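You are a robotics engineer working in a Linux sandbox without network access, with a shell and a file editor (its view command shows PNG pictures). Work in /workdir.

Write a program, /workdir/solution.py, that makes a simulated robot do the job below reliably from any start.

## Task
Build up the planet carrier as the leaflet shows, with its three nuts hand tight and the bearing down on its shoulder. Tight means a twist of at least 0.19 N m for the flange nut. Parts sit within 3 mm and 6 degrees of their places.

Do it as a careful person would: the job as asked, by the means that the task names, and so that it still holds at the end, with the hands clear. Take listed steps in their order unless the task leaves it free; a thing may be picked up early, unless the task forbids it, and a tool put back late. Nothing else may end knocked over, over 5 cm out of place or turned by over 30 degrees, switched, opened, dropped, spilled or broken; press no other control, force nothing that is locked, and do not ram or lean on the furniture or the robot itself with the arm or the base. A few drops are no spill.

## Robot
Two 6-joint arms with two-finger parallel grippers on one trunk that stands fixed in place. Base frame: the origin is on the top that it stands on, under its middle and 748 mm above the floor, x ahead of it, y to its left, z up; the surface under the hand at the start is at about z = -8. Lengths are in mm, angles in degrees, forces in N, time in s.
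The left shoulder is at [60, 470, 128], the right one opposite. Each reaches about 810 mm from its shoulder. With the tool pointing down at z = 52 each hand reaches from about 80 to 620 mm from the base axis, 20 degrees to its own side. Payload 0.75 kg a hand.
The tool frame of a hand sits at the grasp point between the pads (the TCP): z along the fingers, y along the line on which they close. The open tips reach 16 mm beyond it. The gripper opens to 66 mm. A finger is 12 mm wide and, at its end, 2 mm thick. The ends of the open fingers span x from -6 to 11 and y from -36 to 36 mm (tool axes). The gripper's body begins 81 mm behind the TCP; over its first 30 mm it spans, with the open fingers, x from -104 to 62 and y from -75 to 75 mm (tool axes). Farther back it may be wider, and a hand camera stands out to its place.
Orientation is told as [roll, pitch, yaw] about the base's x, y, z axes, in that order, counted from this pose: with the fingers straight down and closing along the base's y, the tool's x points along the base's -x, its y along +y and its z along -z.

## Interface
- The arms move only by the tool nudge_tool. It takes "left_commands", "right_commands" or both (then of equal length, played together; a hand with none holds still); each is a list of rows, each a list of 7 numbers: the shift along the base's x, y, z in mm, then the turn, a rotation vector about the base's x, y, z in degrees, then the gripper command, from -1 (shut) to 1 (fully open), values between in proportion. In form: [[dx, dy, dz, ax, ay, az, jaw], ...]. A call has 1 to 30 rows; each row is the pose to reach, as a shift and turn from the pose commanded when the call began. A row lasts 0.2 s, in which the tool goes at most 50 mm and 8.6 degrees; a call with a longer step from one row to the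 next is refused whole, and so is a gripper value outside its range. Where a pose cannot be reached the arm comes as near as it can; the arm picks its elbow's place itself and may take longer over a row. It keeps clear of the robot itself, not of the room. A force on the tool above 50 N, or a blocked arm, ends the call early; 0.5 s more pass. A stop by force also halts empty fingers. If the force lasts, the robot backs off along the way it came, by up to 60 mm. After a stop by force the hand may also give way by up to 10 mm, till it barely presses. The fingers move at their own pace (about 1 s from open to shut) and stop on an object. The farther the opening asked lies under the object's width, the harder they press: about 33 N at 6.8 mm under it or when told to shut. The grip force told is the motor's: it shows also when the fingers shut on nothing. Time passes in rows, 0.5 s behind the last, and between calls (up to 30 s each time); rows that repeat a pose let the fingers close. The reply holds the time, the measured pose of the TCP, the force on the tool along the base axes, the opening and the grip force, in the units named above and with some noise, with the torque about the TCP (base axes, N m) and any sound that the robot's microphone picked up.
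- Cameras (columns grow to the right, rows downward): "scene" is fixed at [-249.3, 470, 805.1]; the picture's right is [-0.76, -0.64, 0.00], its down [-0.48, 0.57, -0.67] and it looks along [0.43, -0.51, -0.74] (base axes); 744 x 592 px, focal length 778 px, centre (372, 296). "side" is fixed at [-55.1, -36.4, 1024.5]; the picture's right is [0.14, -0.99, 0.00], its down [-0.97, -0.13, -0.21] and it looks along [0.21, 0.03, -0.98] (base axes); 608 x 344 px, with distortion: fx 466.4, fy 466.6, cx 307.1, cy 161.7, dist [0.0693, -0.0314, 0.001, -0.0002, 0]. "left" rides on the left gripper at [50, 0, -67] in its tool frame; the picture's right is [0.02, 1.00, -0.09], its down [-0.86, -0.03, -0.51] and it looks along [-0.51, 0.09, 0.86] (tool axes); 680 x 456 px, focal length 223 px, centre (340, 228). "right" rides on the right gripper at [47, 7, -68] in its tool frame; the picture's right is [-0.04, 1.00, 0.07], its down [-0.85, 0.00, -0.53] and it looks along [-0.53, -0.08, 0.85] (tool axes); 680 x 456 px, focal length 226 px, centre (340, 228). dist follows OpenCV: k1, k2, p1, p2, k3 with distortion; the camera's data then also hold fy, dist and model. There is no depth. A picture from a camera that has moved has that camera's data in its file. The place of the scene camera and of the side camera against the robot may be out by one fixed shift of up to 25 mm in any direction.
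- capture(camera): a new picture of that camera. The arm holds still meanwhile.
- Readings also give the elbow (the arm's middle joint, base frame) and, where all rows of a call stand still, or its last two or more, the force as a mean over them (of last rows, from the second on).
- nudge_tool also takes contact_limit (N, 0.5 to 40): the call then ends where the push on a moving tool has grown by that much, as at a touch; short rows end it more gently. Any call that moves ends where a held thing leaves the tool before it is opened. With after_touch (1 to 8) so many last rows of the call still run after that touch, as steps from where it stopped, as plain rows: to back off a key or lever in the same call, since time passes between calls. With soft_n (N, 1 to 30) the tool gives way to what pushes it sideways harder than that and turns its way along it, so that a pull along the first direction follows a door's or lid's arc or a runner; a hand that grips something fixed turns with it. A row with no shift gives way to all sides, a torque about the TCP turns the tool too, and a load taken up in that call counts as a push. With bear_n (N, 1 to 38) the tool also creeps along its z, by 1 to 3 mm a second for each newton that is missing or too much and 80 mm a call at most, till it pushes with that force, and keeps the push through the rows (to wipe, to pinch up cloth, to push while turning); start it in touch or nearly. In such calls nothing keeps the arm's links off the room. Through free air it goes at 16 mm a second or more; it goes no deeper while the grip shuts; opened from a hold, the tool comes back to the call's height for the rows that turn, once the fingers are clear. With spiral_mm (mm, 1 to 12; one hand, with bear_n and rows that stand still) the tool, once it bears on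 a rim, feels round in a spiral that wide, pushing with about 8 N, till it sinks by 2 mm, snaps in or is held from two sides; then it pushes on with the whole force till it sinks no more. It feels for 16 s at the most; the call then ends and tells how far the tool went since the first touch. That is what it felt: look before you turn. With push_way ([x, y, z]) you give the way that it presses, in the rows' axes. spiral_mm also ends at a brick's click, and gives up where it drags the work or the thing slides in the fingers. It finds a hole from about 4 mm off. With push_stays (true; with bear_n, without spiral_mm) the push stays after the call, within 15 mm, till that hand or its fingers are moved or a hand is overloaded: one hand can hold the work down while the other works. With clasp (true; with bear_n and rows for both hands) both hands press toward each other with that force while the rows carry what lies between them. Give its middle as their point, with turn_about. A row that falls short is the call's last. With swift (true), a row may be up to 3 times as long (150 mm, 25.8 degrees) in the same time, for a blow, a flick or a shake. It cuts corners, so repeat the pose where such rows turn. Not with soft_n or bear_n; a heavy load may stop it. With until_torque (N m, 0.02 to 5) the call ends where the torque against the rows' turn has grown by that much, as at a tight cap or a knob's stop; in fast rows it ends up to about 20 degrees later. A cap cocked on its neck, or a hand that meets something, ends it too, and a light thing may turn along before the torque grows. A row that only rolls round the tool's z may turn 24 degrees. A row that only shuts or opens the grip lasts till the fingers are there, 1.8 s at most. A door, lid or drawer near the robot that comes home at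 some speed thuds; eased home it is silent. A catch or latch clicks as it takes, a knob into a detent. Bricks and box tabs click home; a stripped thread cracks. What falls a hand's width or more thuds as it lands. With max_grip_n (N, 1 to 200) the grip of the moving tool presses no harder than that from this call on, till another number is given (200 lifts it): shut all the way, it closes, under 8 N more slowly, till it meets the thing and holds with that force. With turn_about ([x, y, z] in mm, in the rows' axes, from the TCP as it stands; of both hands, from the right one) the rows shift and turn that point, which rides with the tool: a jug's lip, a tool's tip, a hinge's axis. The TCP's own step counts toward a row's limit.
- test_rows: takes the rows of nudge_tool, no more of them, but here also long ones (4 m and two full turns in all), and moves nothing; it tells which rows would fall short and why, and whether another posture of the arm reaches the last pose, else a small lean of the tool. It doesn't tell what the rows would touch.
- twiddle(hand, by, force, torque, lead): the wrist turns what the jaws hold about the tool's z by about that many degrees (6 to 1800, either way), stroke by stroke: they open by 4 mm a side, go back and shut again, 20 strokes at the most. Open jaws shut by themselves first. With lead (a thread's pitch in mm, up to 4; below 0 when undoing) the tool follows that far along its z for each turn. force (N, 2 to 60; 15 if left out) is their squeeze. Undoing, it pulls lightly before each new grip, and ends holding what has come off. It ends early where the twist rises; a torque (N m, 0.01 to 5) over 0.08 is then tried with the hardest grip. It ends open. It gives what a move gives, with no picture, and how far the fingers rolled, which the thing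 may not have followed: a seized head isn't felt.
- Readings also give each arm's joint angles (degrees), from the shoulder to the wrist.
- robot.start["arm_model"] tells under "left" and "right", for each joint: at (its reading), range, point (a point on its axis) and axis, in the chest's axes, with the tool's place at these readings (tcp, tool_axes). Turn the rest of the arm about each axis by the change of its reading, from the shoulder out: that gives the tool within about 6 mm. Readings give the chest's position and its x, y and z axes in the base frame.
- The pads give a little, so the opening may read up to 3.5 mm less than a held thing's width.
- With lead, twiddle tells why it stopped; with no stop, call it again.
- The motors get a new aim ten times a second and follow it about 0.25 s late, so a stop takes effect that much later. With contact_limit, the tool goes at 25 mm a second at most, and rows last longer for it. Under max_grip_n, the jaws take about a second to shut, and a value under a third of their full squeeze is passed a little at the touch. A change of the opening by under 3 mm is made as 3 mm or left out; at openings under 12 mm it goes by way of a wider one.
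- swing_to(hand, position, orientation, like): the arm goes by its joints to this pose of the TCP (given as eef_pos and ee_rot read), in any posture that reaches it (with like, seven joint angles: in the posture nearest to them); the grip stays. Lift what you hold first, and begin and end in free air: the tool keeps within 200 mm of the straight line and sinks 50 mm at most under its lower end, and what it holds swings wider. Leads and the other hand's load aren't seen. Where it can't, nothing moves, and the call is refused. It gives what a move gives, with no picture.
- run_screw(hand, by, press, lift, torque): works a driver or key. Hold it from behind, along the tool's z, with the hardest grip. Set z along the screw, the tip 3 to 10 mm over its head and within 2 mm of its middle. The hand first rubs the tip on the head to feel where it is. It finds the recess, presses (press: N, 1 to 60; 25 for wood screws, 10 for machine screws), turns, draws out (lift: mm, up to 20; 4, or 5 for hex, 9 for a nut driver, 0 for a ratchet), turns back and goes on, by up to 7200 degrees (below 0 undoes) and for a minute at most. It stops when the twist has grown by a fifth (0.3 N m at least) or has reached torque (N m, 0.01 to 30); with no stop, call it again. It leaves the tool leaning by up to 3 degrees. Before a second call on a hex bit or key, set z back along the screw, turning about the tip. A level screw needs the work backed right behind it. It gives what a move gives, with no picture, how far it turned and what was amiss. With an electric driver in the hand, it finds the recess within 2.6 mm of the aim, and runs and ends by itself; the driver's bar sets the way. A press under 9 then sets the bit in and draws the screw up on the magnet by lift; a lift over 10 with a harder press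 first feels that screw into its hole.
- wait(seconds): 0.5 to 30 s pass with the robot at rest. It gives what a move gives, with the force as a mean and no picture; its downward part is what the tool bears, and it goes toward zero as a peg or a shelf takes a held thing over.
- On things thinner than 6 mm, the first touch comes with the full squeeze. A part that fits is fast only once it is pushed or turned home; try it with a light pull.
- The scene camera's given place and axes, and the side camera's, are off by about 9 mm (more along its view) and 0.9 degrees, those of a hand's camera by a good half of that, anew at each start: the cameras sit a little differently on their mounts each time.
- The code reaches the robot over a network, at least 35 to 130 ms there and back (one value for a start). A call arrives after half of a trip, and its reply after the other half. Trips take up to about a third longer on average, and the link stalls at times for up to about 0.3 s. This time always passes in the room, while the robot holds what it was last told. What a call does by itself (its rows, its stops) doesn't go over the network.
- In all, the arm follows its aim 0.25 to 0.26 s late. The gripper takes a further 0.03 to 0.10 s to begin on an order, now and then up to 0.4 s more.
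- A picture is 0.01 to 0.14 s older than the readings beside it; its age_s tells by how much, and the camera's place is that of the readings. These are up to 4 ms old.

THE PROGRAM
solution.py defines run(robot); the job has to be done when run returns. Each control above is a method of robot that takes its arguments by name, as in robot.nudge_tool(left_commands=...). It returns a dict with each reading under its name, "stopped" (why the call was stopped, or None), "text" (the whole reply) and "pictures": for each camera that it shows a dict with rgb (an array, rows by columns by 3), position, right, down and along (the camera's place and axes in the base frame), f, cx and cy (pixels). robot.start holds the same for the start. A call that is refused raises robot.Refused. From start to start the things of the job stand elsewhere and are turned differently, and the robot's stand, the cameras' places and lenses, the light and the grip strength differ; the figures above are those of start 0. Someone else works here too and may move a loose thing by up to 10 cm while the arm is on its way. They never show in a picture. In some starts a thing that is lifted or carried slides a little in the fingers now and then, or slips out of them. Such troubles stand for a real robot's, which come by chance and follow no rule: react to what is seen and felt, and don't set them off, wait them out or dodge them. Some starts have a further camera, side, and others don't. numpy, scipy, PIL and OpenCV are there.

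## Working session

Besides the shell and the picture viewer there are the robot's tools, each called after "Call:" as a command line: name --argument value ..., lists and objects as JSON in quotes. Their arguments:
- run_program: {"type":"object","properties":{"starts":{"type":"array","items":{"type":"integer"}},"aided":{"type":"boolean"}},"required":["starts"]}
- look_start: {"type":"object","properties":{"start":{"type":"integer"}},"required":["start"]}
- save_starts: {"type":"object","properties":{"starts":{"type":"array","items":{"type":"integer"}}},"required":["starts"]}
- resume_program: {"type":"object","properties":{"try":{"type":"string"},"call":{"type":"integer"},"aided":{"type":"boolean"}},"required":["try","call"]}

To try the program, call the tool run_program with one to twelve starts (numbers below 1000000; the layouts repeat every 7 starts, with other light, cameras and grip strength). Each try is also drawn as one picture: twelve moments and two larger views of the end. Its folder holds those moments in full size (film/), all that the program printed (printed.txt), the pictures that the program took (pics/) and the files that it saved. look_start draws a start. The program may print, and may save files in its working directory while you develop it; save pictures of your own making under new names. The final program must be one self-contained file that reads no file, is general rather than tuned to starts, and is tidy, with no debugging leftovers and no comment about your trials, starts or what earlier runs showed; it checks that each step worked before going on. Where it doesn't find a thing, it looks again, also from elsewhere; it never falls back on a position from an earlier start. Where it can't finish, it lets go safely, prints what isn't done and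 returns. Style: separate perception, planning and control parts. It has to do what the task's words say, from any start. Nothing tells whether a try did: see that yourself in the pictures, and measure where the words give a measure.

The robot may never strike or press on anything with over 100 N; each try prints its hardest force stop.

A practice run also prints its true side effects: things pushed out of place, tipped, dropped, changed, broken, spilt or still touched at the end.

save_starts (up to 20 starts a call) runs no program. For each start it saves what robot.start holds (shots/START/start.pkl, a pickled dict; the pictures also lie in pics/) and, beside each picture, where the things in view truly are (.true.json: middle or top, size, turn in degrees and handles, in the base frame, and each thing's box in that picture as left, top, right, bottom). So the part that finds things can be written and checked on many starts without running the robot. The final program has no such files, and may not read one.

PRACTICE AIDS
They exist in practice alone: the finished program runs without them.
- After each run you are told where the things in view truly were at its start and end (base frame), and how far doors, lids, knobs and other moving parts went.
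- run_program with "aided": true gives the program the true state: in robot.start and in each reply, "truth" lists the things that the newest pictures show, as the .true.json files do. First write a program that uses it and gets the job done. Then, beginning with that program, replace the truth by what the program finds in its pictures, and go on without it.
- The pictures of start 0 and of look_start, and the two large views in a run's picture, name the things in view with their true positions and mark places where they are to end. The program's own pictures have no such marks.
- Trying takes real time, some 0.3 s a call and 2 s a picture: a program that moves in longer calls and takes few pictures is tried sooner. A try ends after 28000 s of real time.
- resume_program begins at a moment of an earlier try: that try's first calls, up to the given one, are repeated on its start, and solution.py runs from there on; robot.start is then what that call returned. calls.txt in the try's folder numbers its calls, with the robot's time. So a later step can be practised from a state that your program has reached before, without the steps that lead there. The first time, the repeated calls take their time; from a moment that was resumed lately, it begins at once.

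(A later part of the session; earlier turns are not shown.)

```bash
cd /workdir; wc src/*; cat src/70_job.py
```

```text
   121    340   3137 src/00_head.py
   275   1674  12431 src/10_shapes.py
   149    713   6591 src/20_kin.py
   274   1746  14315 src/30_vision.py
   343   2051  18062 src/40_scene.py
   400   2427  20553 src/50_plan.py
   303   1398  13418 src/60_arm.py
   381   1709  17472 src/70_job.py
  2246  12058 105979 total
# ==================================================================================================
# The job: looking about
# ==================================================================================================

class Lookout:
    """Moves the hands' cameras about to learn, and to keep up with, where everything is."""

    def __init__(self, hands):
        self.hands, self.scene, self.planner = hands, hands.scene, hands.planner

    def get_bearings(self):
        """Calibrates both arms on the carrier and finds the kit."""
        scene, overview = self.scene, []
        scene.reset()
        self.hands.draw_back()
        views = [self._find_carrier()]
        for chain in scene.chains:
            self._calibrate(chain, views)
            overview += self._survey(chain, self._own_half(chain))
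        for shape, count in KIT.items():
            scene.parts += scene.detect(shape, overview, count)
        scene.adjust(views + overview, (2, 1.5, 1, 1))
        dev_bearings(self, views, overview)  #dev

    def _find_carrier(self):
        places = [(200, 0), (130, 60), (270, 80), (200, 200)]
        for (x, y), chain in itertools.product(places, self.scene.chains):
            pose = self.planner.viewpoint(chain, np.array([x, y * np.sign(chain.shoulder[1])]), 175.0)
            if self.planner.is_safe(chain, pose):
                view = self.hands.travel(chain, pose).look()
                if self.scene.discover_carrier(view):
                    return view
        raise Failure("the carrier is not to be seen")

    def _calibrate(self, chain, views):
        known = len(views)
        for count, pose in enumerate(self.planner.calibration_poses(chain)):
            if count:
                self.hands.arm.glide(pose)
            else:
                self.hands.travel(chain, pose)
            view = self.hands.arm.look()
            if self.scene.register(view):
                views.append(view)
                self.scene.adjust(views, (1.5,))
        self.scene.adjust(views, (3, 2, 1.5, 1))
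        P('calibrated', len(views) - known, max(map(self.scene.misfit, views)), np.abs(chain.errors / chain.ERROR_SPREAD).max())  #dev
        if len(views) < known + 5 or max(map(self.scene.misfit, views)) > 1.5:
            raise Failure("the views of the carrier don't agree")

    @staticmethod
    def _own_half(chain):
        return np.multiply([(270, 110), (170, 110), (50, 120), (50, 230), (160, 230), (260, 230),
                            (260, 350), (250, 440), (170, 350), (80, 320)],
                           (1, np.sign(chain.shoulder[1])))

    def _nearest_first(self, place):
        return sorted(self.scene.chains, key=lambda chain: apart(chain.shoulder, place))

    def _survey(self, chain, targets, turn=0, lowest=140):
        views = []
        for pose in self.planner.survey_poses(chain, targets, turn, lowest):
            with contextlib.suppress(NoWay):
                views.append(self.hands.travel(chain, pose, WIDE_OPEN).look())
        return views

    def look_at(self, place, chain=None):
        """Close views of a place from three sides."""
        chain = chain or self._nearest_first(place)[0]
        around = place[:2] + three(62.0, azimuth(place - chain.shoulder) / DEG + 60)
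        return self._survey(chain, around, lowest=110)

    def take_stock(self, place, chain=None):
        """Measures the parts around a place anew, and forgets those that are gone."""
        scene, views = self.scene, self.look_at(place, chain)
        for part in scene.refresh(views):
            P('gone', part.shape.name, part.pose.p)  #dev
            if part is scene.carrier:
                part.pose = self._search(part.shape, part.pose.p).pose
            else:
                scene.parts.remove(part)
        return views

    def find_missing(self):
        for shape in self.scene.missing():
            self.scene.parts.append(self._search(shape, self.scene.lost_at))

    def _search(self, shape, lost_at):
        for suspect in self._suspects(shape, lost_at):
            place = np.r_[suspect.middle[:2], self.scene.table]
            views = self.look_at(place)
            found = self.scene.scan(shape, views, [place], FOUND)
            if found:
                P('FOUND', self.hands.arm.robot.n, shape.name, found[0].middle, round(found[0].pose.tilt / DEG)); dev_found(self, found[0], views)  #dev
                return found[0]
        raise Stuck("a %s is nowhere to be seen" % shape.name)

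    def _suspects(self, shape, lost_at):
        """What may be a missing part: first near where it was lost, then in wider and wider looks."""
        scene, rounds = self.scene, []
        chains = self._nearest_first(scene.carrier.pose.p if lost_at is None else lost_at)
        if lost_at is not None:
            views = self.look_at(lost_at)
            yield from scene.scan(shape, views, scene.tiles([lost_at], 85), SUSPECTED)[:2]
            rounds.append((chains[0], ring(75, 0, 6, lost_at[:2])[0], 0))
        for turn, chain in itertools.product((0, 50), chains):
            rounds.append((chain, np.vstack([[(100, 0), (280, 0)], self._own_half(chain)]), turn))
        for chain, targets, turn in rounds:
            views = self._survey(chain, targets, turn)
            yield from scene.scan(shape, views, scene.tiles(targets, 130), SUSPECTED)[:3]


# ==================================================================================================
# The job: mounting
# ==================================================================================================

GRIP_HOLDS = 12.0  # N along the fingers that a part takes without sliding
HOLDS_DOWN = 17.0  # N under which the carrier does not turn along with a nut
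FIRM_PUSH = 35.0
THREAD_PITCH = 1.3
SNUG, TIGHT, WELL_TIGHT = 0.1, 0.205, 0.29  # N m


class Fitter:
    """Mounts one part of the leaflet on its seat."""

    def __init__(self, lookout, fitting, place):
        self.lookout, self.hands = lookout, lookout.hands
        self.scene, self.planner = lookout.scene, lookout.planner
        self.fitting, self.place, self.shape = fitting, place, fitting.shape

    @property
    def arm(self):
        return self.hands.arm

    @property
    def seated(self):
        return self.scene.seated(self.fitting, self.place)

    def mount(self, again):
        if not (again and self._recover()):
            move = self._prepare()
            self.hands.take(move)
            self._insert(move.release)
        if self.shape is NUT:
            self._screw_down()
        if not self.arm.asked_opening:
            self.hands.let_go()
            self.arm.rise((self.shape.height - self.shape.pinch[2]) * self.scene.scale + 22)
        self._press_home()
        self.scene.note_mounted(self.fitting, self.place)

    def _recover(self):
        """Looks how things stand after a failure; True if the part is on its seat all the same."""
        if self.arm is None:
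            return False
        trouble_at = self.arm.tool.p
        self.hands.get_free()
        self.lookout.take_stock(trouble_at)
        if self.shape not in self.scene.missing() or apart(self.scene.lost_at, self.seated.pose.p) > 90:
            return False
        views = self.lookout.look_at(self.seated.pose.p)
        found = self.scene.on_seat(self.fitting, self.place, views, SURELY_SEEN)
        if found:
            self._stand_over(found[0])
        return bool(found)

    def _stand_over(self, part):
        chain, tool = self.planner.plan_reach(part)
        self.hands.travel(chain, tool.shifted(UP * (part.height + 15)), opening_for(part.width))

    def _prepare(self):
        """Rights and shifts parts as far as needed; returns the move that brings one to the seat.

        The cover hides the carrier from the hand that brings it, so that hand measures it first.
        """
        measured = self.shape is not COVER
        for _ in range(9):
            self.lookout.find_missing()
            move, mounts = self._next_move()
            if mounts and measured:
                return move
            if mounts:
                self.lookout.take_stock(self.seated.pose.p, move.chain)
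                measured = True
                continue
            P('HELP', move.width, move.opening, told_angles(move.part.pose @ move.grip), told_angles(move.release)); print(self.arm.robot.n, 'help', move.part.shape.name, round(move.part.pose.tilt / DEG))  #dev
            self.hands.take(move)
            with self.planner.trying(move.release):
                self.hands.put_down(move.release)
        raise Failure("a %s does not come to stand" % self.shape.name)

    def _next_move(self):
        """The move to make, and whether it mounts a part.

        Parts that have gone astray come first; if the wanted ones are hemmed in, room is made.
        """
        wanted = self.scene.loose(self.shape)
        for parts in (self.scene.astray(), wanted, self.scene.neighbours(wanted)):
            move = self.planner.plan_mounting(parts, self.seated)
            if move:
                return move, True
            for part in parts:
                move = self.planner.plan_rescue(part, self.seated)
                if move:
                    return move, False
        raise Stuck("no hand can bring a %s to its seat" % self.shape.name)

    def _watch_carrier(self, view, hidden_by, trust):
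        """Measures the carrier anew, unless the cover is over it."""
        scene = self.scene
        if self.shape is not COVER and scene.follow(scene.carrier, view, [hidden_by], trust) is None:
            raise Failure("the carrier has moved")

    def _insert(self, release):
        """Brings the held part over its seat and pushes it on as far as the grip allows."""
        hands, arm = self.hands, self.arm
        way = (self.fitting.entry - self.fitting.seat) * self.scene.scale

        def over_entry(height, aside=(0, 0)):
            return holding(hands.load, self.seated.pose.shifted((*aside, way + height)), release)

        def look(trust):
            view = hands.check_load()
            self._watch_carrier(view, hands.load.at(view.tool @ hands.load.pose), trust)

        hands.travel(arm.chain, over_entry(HOVER))
        for aside in [(0, 0), (0, 0)] + three(1.3, 0):
            look(1.0)
            arm.descend(over_entry(12.0), hands.load.pose.p, 2.0)
            look(0.5)
            foot = hands.load.pose.p
            arm.tare()
            if arm.descend(over_entry(2.0, aside), foot, 0.6):
                arm.tare()
                P('above', arm.robot.n, arm.miss(over_entry(0), foot), (arm.q / DEG).round())  #dev
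                arm.descend(over_entry(-3.0, aside), foot, 3.0)
            left = arm.miss(over_entry(-way), foot)[2]
            P('entered', arm.miss(over_entry(0), foot), arm.lift - arm.unloaded)  #dev
            left -= arm.press(foot, left + 1.0, 5.0 if self.shape is NUT else GRIP_HOLDS)
            arm.relax()
            P('pressed', round(left, 1))  #dev
            view = arm.look()
            self._watch_carrier(view, hands.load.at(view.tool @ hands.load.pose), 0.5)
            if self.scene.on_seat(self.fitting, self.place, [view], SEEN):
                hands.load = None
                return
            P('RETRY'); print(arm.robot.n, 'retry', self.shape.name)  #dev
            arm.rise(way - left + 25)
        self.planner.failed.append(release)
        raise Failure("the %s does not go on" % self.shape.name)

    def _inspect(self):
        """The part on the seat, and how far it stands proud."""
        view = self.arm.look()
        self._watch_carrier(view, self.seated, 1.0)
        found = self.scene.on_seat(self.fitting, self.place, [view], SEEN)
        if found is None:
            raise Failure("the %s is not on its seat" % self.shape.name)
        return found

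    def _press_home(self):
        """Presses on the part with the fingertips if it stands proud; on the bearing in any case."""
        opening, face = self.fitting.face
        part, proud = self._inspect()
        if proud < (3.0 if self.shape is NUT else 1.8) and self.shape is not BEARING:
            return
        if self.arm.tool.tilt < 175 * DEG:
            self._stand_over(part)
            part, proud = self._inspect()
        arm = self.arm
        for _ in range(3):
            P('TAMP', proud); print('tamp', part.shape.name, round(proud, 1))  #dev
            touch = pinching(part.point(UP * face) + 5 * UP, arm.tool.yaw + np.pi)
            arm.set_opening(opening * part.scale)
            arm.tare()
            if arm.descend(touch.shifted(UP * 3), PAD, 0.6):
                arm.tare()
            arm.press(PAD, proud + 9, FIRM_PUSH)
            P('tamped', arm.miss(touch, PAD))  #dev
            arm.relax()
            arm.rise(part.height - face * part.scale + proud + 20)
            arm.set_opening(opening_for(part.width))
            part, proud = self._inspect()
            if proud < 2.5:
                return
        raise Failure("the %s does not go home" % self.shape.name)

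    def _screw_down(self):
        """Runs the nut down its stud, stroke by stroke, and tightens it."""
        arm, scale = self.arm, self.scene.scale
        proud = self._regrip(PAD_ON_AXIS) if arm.asked_opening else 10.0
        clockwise = -int(np.sign(arm.chain.jacobian(arm.q, arm.tool.p)[5, 5]))
        first, last = self.planner.roll_range(arm.chain, arm.q, 30 * scale)[::clockwise]
        P('range', first / DEG, last / DEG)  #dev
        idle = []
        for _ in range(45):
            stroke = last - arm.aim[5]
            arm.roll(stroke, (22 if proud > 2.5 else 8) * DEG,
                     THREAD_PITCH * scale * abs(stroke) / (2 * np.pi), until_torque=SNUG)
            snug = bool(arm.stopped)
            P('stroke', arm.robot.n, round(arm.q[5] / DEG), arm.lift, arm.twist, arm.opening)  #dev
            around = arm.tool
            arm.set_opening(35.5 * scale)
            arm.descend(around.shifted(UP * arm.miss(around, PAD)[2]), PAD_ON_AXIS, 2.0)
            flats = ((arm.q[5] - first) * clockwise + 3 * DEG) // NUT.period
            if snug:
                flats = min(flats, 1) * ((last - arm.q[5]) * clockwise < 40 * DEG)
            if flats:
                arm.roll(-clockwise * flats * NUT.period, 22 * DEG)
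                idle.append(abs(arm.twist))
            proud = self._regrip(PAD if snug else PAD_ON_AXIS)
            if snug and self._tighten(clockwise, np.median(idle or [0.06])):
                return
        raise Failure("a nut does not get tight")

    def _regrip(self, pad):
        """Takes the nut on its stud by its flats; returns how far it still stands proud."""
        arm = self.arm
        for _ in range(4):
            nut, proud = self._inspect()
            yaw = arm.tool.yaw + np.pi + wrap(nut.pose.yaw - arm.tool.yaw, NUT.period)
            goals = [pinching(nut.point(NUT.pinch + 0.5 * UP), yaw + flats * NUT.period, 0.0, pad)
                     for flats in (0, 1, -1)]
            goal = next((goal for goal in goals if arm.chain.solve(goal, arm.q) is not None), goals[0])
            arm.descend(goal, pad, 0.9)
            arm.tare()
            arm.set_opening(0.0)
            P('regrip', arm.miss(goal, pad), goal.step_to(arm.tool)[3:] / DEG, arm.opening)  #dev
            if self.hands.holds(nut.width):
                return proud
            arm.set_opening(opening_for(nut.width))
            arm.rise(6.0)
        raise Failure("the fingers don't get hold of a nut")

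    def _tighten(self, clockwise, idle):
        """Turns the nut on in small steps, leaning on it ever harder so that the carrier stays put."""
        arm = self.arm
        on_flats, twist = arm.opening, 0.0
        for step in range(10):
            if step % 3 == 0:
                arm.press(PAD, 4.0, HOLDS_DOWN + 2 * step)
            arm.roll(clockwise * 2.5 * DEG, 3 * DEG, rest=2)
            twist = max(twist, arm.twist - idle)
            P(' tighten', round(arm.q[5] / DEG, 1), arm.tool.p.round(1), arm.lift, arm.twist, idle, arm.opening)  #dev
            if twist > WELL_TIGHT or arm.opening > on_flats + 0.9:
                break
        arm.relax()
        print('twist', round(twist, 2))  #dev
        return twist > TIGHT


def persist(step, attempts):
    """Tries a step again and again; it is told whether it has failed before."""
    for attempt in range(attempts):
        try:
            return step(attempt > 0)
        except Failure as failure:
            P('FAILURE', LOG and len(LOG) - 1, failure); print(len(LOG) - 1, str(failure)[:70])  #dev
            trouble = failure
    raise Stuck(trouble)


def run(robot):
    arms = [Arm(robot, hand) for hand in HANDS]
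    scene = Scene(arm.chain for arm in arms)
    hands = Hands(arms, scene, Planner(scene))
    lookout = Lookout(hands)
    try:
        persist(lambda again: lookout.get_bearings(), 3)
        for fitting in LEAFLET:
            for place in fitting.places:
                persist(Fitter(lookout, fitting, place).mount, 12)
        print("The carrier is built up.")
    except Stuck as reason:
        left = ", ".join("%d x %s" % (n, shape.name) for shape, n in scene.to_mount.items() if n)
        print("Stopped, because %s. Not mounted: %s." % (reason, left))
    try:
        persist(lambda again: (hands.get_free(), hands.park()), 4)
    except Stuck as reason:
        print("The hand could not be taken clear, because %s." % reason)
```

```bash
cd /workdir; cat src/00_head.py src/60_arm.py
```

```text
"""Builds up the planet carrier: pins, bushes, gears, cover, bearing and nuts.

The file has these parts: geometry, the parts' shapes, kinematics, perception, planning, control
and the job itself.  Lengths are in mm and angles in radians unless a name says otherwise.
"""
import contextlib
import copy
import functools
import itertools
from typing import NamedTuple

import cv2
import numpy as np

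DEG = np.pi / 180
HANDS = ("left", "right")
UP = np.array([0.0, 0.0, 1.0])


class Failure(Exception):
    """A step did not work, but may if it is tried again."""


class NoWay(Failure):
    """An arm can't get to a pose."""


class Stuck(Exception):
    """The job can't be finished."""


# ==================================================================================================
# Geometry
# ==================================================================================================

def rotation(vector):
    return cv2.Rodrigues(np.asarray(vector, float))[0]


def rotation_vector(matrix):
    return cv2.Rodrigues(np.asarray(matrix, float))[0].ravel()


def unit(vector):
    return vector / np.linalg.norm(vector, axis=-1, keepdims=True)


def heading(angle):
    return np.array([np.cos(angle), np.sin(angle), 0.0])


def azimuth(vector):
    return np.arctan2(vector[1], vector[0])


def wrap(angle, period=2 * np.pi):
    return (angle + period / 2) % period - period / 2


def apart(a, b):
    """Distance as seen from above."""
    return np.linalg.norm((np.asarray(a) - b)[..., :2], axis=-1)


def box_points(xs, ys, zs):
    return np.array(list(itertools.product(xs, ys, zs)), float)


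def best_index(values):
    return np.unravel_index(values.argmax(), values.shape)


def swing(axes, pivots, point):
    """Shift of `point` and turn (6 rows) for a unit turn about each axis through its pivot."""
    return np.vstack([np.cross(axes, point - pivots).T, np.transpose(axes)])


def slide(directions):
    """Shift and turn (6 rows) for a unit shift along each direction."""
    return np.vstack([np.transpose(directions), np.zeros((3, len(directions)))])


class Pose:
    """A rigid placement: rotation matrix R and position p."""

    def __init__(self, R, p):
        self.R = np.array(R, float)
        self.p = np.array(p, float)

    @staticmethod
    def upright(p, yaw=0.0):
        return Pose(rotation(UP * yaw), p)

    def __matmul__(self, other):
        return Pose(self.R @ other.R, self.apply(other.p))

    def apply(self, points):
        return np.asarray(points, float) @ self.R.T + self.p

    def inverse(self):
        return Pose(self.R.T, -self.R.T @ self.p)

    def shifted(self, shift):
        return Pose(self.R, self.p + shift)

    def stepped(self, step):
        """Shifted by step[:3] and turned about its own origin by step[3:]."""
        return Pose(rotation(step[3:]) @ self.R, self.p + step[:3])

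    def step_to(self, other):
        return np.r_[other.p - self.p, rotation_vector(other.R @ self.R.T)]

    @property
    def yaw(self):
        return azimuth(self.R[:, 0])

    @property
    def tilt(self):
        return np.arccos(np.clip(self.R[2, 2], -1, 1))


# ==================================================================================================
# Control: one arm
# ==================================================================================================

class Arm:
    """Moves one arm.  Its joints are soft and stick, so it is steered by what they read."""

    STIFFNESS = np.repeat([200e3, 30e3], 3)  # N mm per radian

    def __init__(self, robot, hand):
        self.robot, self.hand = robot, hand
        self.chain = Chain(robot.start["arm_model"][hand], robot.start["chest position"])
        self._read(robot.start)
        self.aim, self.aim_is_sure = self.q.copy(), False
        self.unloaded, self.lead = 0.0, np.zeros(6)
        self.asked_opening = WIDE_OPEN
        self.chain.told_mount = self.told.inverse() @ read_camera(robot.start["pictures"][hand])

    def _read(self, reply):
        self.told = read_tool(reply, self.hand)
        angles = np.radians(reply[self.hand + "_joint angles"])[MOVING_JOINTS]
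        self.q = self.chain.joints_of(self.told, angles)
        self.opening = reply[self.hand + "_opening"]
        self.squeeze = reply[self.hand + "_grasp_force"]
        self.lift = reply[self.hand + "_ft_force"][2]
        self.twist = reply[self.hand + "_torque"][2]
        fell_short = self.hand + " hand out of reach" in reply["text"]
        self.stopped = reply["stopped"] or (fell_short and "fell short of a pose")

    @property
    def tool(self):
        return self.chain.tool(self.q)

    def look(self):
        picture = self.robot.capture(camera=self.hand)["pictures"][self.hand]
        self.q = self.chain.joints_of(read_camera(picture) @ self.chain.told_mount.inverse(), self.q)
        return View(picture, self.chain, self.q, self.opening)

    def _send(self, aims, **options):
        """One call that leads the arm through the given joint aims."""
        start, rows = self.chain.told_tool(self.aim), [np.zeros(7)]
        for aim in aims:
            step = start.step_to(self.chain.told_tool(aim))
            turn = step[3:] / DEG
            if np.linalg.norm(turn - rows[-1][3:6]) > 180:
                turn -= 360 * unit(turn)
            rows.append(np.r_[step[:3], turn, 2 * self.asked_opening / WIDE_OPEN - 1])
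        options[self.hand + "_commands"] = np.round(rows[1:], 4).tolist()
        try:
            self._read(self.robot.nudge_tool(**options))
        except self.robot.Refused as refusal:
            raise Failure("a move was refused: %s" % refusal) from None
        self.aim = (self.q if self.stopped else aims[-1]).copy()
        if self.stopped:
            P('STOP', self.stopped)  #dev
            self.aim_is_sure = False
            if "until_torque" not in options:
                raise Failure("the arm %s" % self.stopped)

    def confirm_aim(self):
        """Rows count from the robot's own aim; where that isn't known exactly, this sets it."""
        if self.aim_is_sure:
            return
        tool = self.chain.told_tool(self.aim)
        try:
            self._read(self.robot.swing_to(hand=self.hand, position=tool.p.tolist(),
                                           orientation=told_angles(tool),
                                           like=np.insert(self.aim / DEG, 2, 0).tolist()))
        except self.robot.Refused:
            P('SWING REFUSED')  #dev
            return
        self.aim_is_sure = not self.stopped
        if self.stopped:
            self.aim = self.q.copy()

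    def follow(self, path):
        """Moves through joint angles, and ends within some mm of the last."""
        for chunk in np.array_split(path + path[-1:], 1 + len(path) // 22):
            self._send(chunk)

    def glide(self, *waypoints, stride=33.0):
        path = self.chain.path(self.aim, waypoints, stride)
        if path is None:
            raise NoWay("a pose is out of reach")
        self.follow(path)

    def rise(self, height):
        self.glide(self.chain.tool(self.aim).shifted(UP * height), stride=10.0)

    def _ease_to(self, aim, rows):
        rows = max(rows, 1 + int(np.abs(aim - self.aim).sum() / (8 * DEG)))
        self._send(np.linspace(self.aim, aim, rows + 1)[1:])

    def miss(self, goal, tip):
        """Where a point of the tool is, counted from where it is at the goal."""
        return self.tool.apply(tip) - goal.apply(tip)

    def _step(self, goal, tip, drop, firmly):
        """Sinks by `drop` and steers `tip` toward the plumb line through its goal.

        The wrist sticks least, so it does the fine steering.
        """
        wanted = self.chain.solve(goal.shifted(UP * self.miss(goal, tip)[2]), self.q)
        if wanted is None:
            raise NoWay("a pose is out of reach")
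        miss, jacobian = wanted - self.q, self.chain.jacobian(self.q, self.tool.apply(tip))
        change = miss * np.r_[[0.6 if firmly else 0.15] * 3, 0, 0, 0.6]
        sideways = (jacobian @ (0.7 * miss - 0.5 * change))[:2]
        change[3:5] = np.linalg.solve(jacobian[:2, 3:5], sideways)
        change += np.linalg.solve(jacobian, [0, 0, -drop, 0, 0, 0])
        self._ease_to(self.aim + change, 2)

    def descend(self, goal, tip, tolerance):
        """Sinks along the plumb line to about the goal, ever slower; False if it meets something."""
        unloaded = self.lift
        for _ in range(40):
            miss = self.miss(goal, tip)
            height, off = miss[2], np.hypot(*miss[:2])
            if -2.0 < height < 1.0 and off < tolerance:
                break
            if self.lift - unloaded > 9.0:
                return False
            if height < 1.0:
                tolerance += 0.08
            drop = np.clip(height / 3, 1.5, 8) if height >= 1.0 else 0.6 * height
            self._step(goal, tip, drop, height > 10 or off > 2.5)
        return True

    def _give(self, force, tip):
        """How far the joints' aims must lead for the tip to press down with a force."""
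        return -force * self.chain.jacobian(self.q, self.tool.apply(tip))[2] / self.STIFFNESS

    def tare(self):
        """Notes, in free air, what the arm reads and how its aim leads when it bears nothing."""
        self.unloaded, self.lead = self.lift, self.aim - self.q

    def press(self, tip, depth, force):
        """Pushes straight down till the tip has sunk by `depth` or no longer sinks under `force`."""
        start, sunk, push = self.tool, 0.0, np.clip(self.lift - self.unloaded - 3, 0, force)
        for _ in range(40):
            ahead = min(2.5 if sunk < 3 else 5.0, depth + 1.5 - sunk)
            aim = self.chain.solve(start.shifted(-UP * (sunk + ahead)), self.q)
            if aim is None:
                break
            self._ease_to(aim + self.lead + self._give(push, tip), 2)
            before, sunk, load = sunk, -self.miss(start, tip)[2], self.lift - self.unloaded
            P('  press', self.miss(start, tip).round(1), round(push, 1), self.lift, self.opening)  #dev
            if sunk > depth or (load > force and sunk < before + 0.5):
                break
            if sunk < before + 0.6 * ahead:
                push = min(push + np.clip(0.6 * (force + 1.5 - load), -3, 2 + push / 2), 1.3 * force)
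            else:
                push = max(push - 1.0, 0.0)
        return sunk

    def relax(self):
        """Takes the load off after pressing."""
        self._ease_to(self.q + self.lead, 4)

    def roll(self, angle, pace, drop=0.0, rest=0, **options):
        """Turns the last joint, by `pace` a row, while the tool sinks; then rests for some rows."""
        change = np.linalg.solve(self.chain.jacobian(self.q, self.tool.p), [0, 0, -drop, 0, 0, 0])
        change[5] += angle
        aims = np.linspace(self.aim, self.aim + change, 2 + int(abs(angle) / pace))[1:]
        aims = np.vstack([aims] + [aims[-1]] * rest)
        for chunk in np.array_split(aims, 1 + len(aims) // 30):
            self._send(chunk, **options)
            if self.stopped:
                return

    def set_opening(self, opening):
        self.asked_opening = min(opening, WIDE_OPEN)
        for _ in range(4):
            self._send([self.aim] * 3)
            if abs(self.opening - self.asked_opening) < 3 or (not opening and self.squeeze > 15):
                return


# ==================================================================================================
# Control: taking, carrying and putting down
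# ==================================================================================================

class Hands:
    """Works with one arm at a time, while the other one waits at its home."""

    def __init__(self, arms, scene, planner):
        self.arms, self.scene, self.planner = arms, scene, planner
        self.arm = None
        self.load = None  # the part that is held, posed in tool axes
        self.taken_at = None

    def draw_back(self):
        for arm in self.arms:
            arm.glide(*way_home(arm.chain, arm.chain.tool(arm.aim)))
            arm.confirm_aim()
        self.arm = None

    def park(self):
        if self.arm:
            self.travel(self.arm.chain, home(self.arm.chain))
            self.arm = None

    def travel(self, chain, goal, opening=None):
        """Takes an arm to a pose in free air; its fingers go to `opening` once they have risen."""
        if self.arm and self.arm.chain is not chain:
            self.park()
        arm = self.arm = next(arm for arm in self.arms if arm.chain is chain)
        opening = opening or arm.asked_opening
        path = self.planner.route(chain, arm.aim, goal, max(opening, arm.opening), self.load,
                                  20.0 if self.load else 33.0)
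        if opening != arm.asked_opening:
            rising = sum(apart(chain.tool(q).p, chain.tool(arm.aim).p) < 1 for q in path[:5])
            if 0 < rising < len(path):
                arm.follow(path[:rising])
                path = path[rising:]
        arm.asked_opening = opening
        arm.follow(path)
        arm.confirm_aim()
        return arm

    def holds(self, width):
        return 0.3 * width < self.arm.opening < width + 1.0

    def take(self, move):
        part = move.part
        with self.planner.trying(part.pose @ move.grip):
            self._grip(part, move)
        self.scene.follow(part, self.arm.look(), trust=2.0)
        self.scene.parts.remove(part)
        self.load, self.taken_at = part.at(self.arm.tool.inverse() @ part.pose), self.arm.tool

    def _grip(self, part, move):
        """Comes down on a part, watching it all the way, and shuts the fingers on it."""
        over_top = part.skin[:, 2].max() - (part.pose @ move.grip).apply(PAD)[2] + 12

        def grip(rise=0.0):
            return (part.pose @ move.grip).shifted(UP * rise)

        arm = self.travel(move.chain, grip(over_top + 22), move.opening)
        P('TAKE', arm.robot.n, arm.hand, part.shape.name, part.pose.p, (arm.q / DEG).round())  #dev
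        self._confirm(part, 4.0)
        if arm.descend(grip(over_top), PAD, 2.0):
            self._confirm(part, 1.5 if part.is_upright else 3.0)
            arm.tare()
            if not arm.descend(grip(), PAD, 0.8):
                arm.relax()
        if arm.miss(grip(), PAD)[2] > 3.5:
            self._give_up_on(part, "the fingers met something beside the %s")
        arm.set_opening(0.0)
        P('shut', arm.miss(grip(), PAD), arm.opening - move.width)  #dev
        if not self.holds(move.width):
            self._give_up_on(part, "the fingers missed the %s")

    def _confirm(self, part, leeway):
        moved = self.scene.follow(part, self.arm.look(), trust=2.0)
        if moved is None:
            self._give_up_on(part, "the %s is gone")
        if moved > leeway:
            raise Failure("the %s has moved" % part.shape.name)

    def _give_up_on(self, part, reason):
        """Forgets where a part was thought to be, so that it is looked for anew."""
        self.scene.parts.remove(part)
        raise Failure(reason % part.shape.name)

    def check_load(self):
        """Looks how the load sits in the fingers now; returns that view."""
        view = self.arm.look()
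        load = measure_hold(self.load, view) if self.holds(self.load.width) else None
        if load is None:
            raise Failure("the %s has slipped" % self.load.shape.name)
        self.load = load
        return view

    def put_down(self, release):
        """Lowers the load until it touches, with the tool at about the given pose, and lets go."""
        arm = self.travel(self.arm.chain, release.shifted(UP * HOVER))
        P('PUT', arm.robot.n, release.p, (arm.q / DEG).round()); draw(arm.look(), [self.load.at(arm.tool @ self.load.pose)], 'put')  #dev
        arm.descend(release.shifted(UP * 16), PAD, 4.0)
        arm.tare()
        arm.press(PAD, arm.miss(release, PAD)[2] + 6, 4.0)
        arm.relax()
        self.scene.lost_at = arm.tool.apply(PAD)
        self.let_go()

    def let_go(self):
        self.load = None
        self.arm.set_opening(opening_for(self.arm.opening + 2))

    def get_free(self):
        """After a failure: puts back what is still held, and opens the hand."""
        arm = self.arm
        if arm is None:
            return
        self.scene.lost_at = arm.tool.apply(PAD)
        if not arm.asked_opening:
            arm.set_opening(0.0)
            if self.load and arm.opening > 6:
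                self.put_down(self.taken_at)
            else:
                self.let_go()
```

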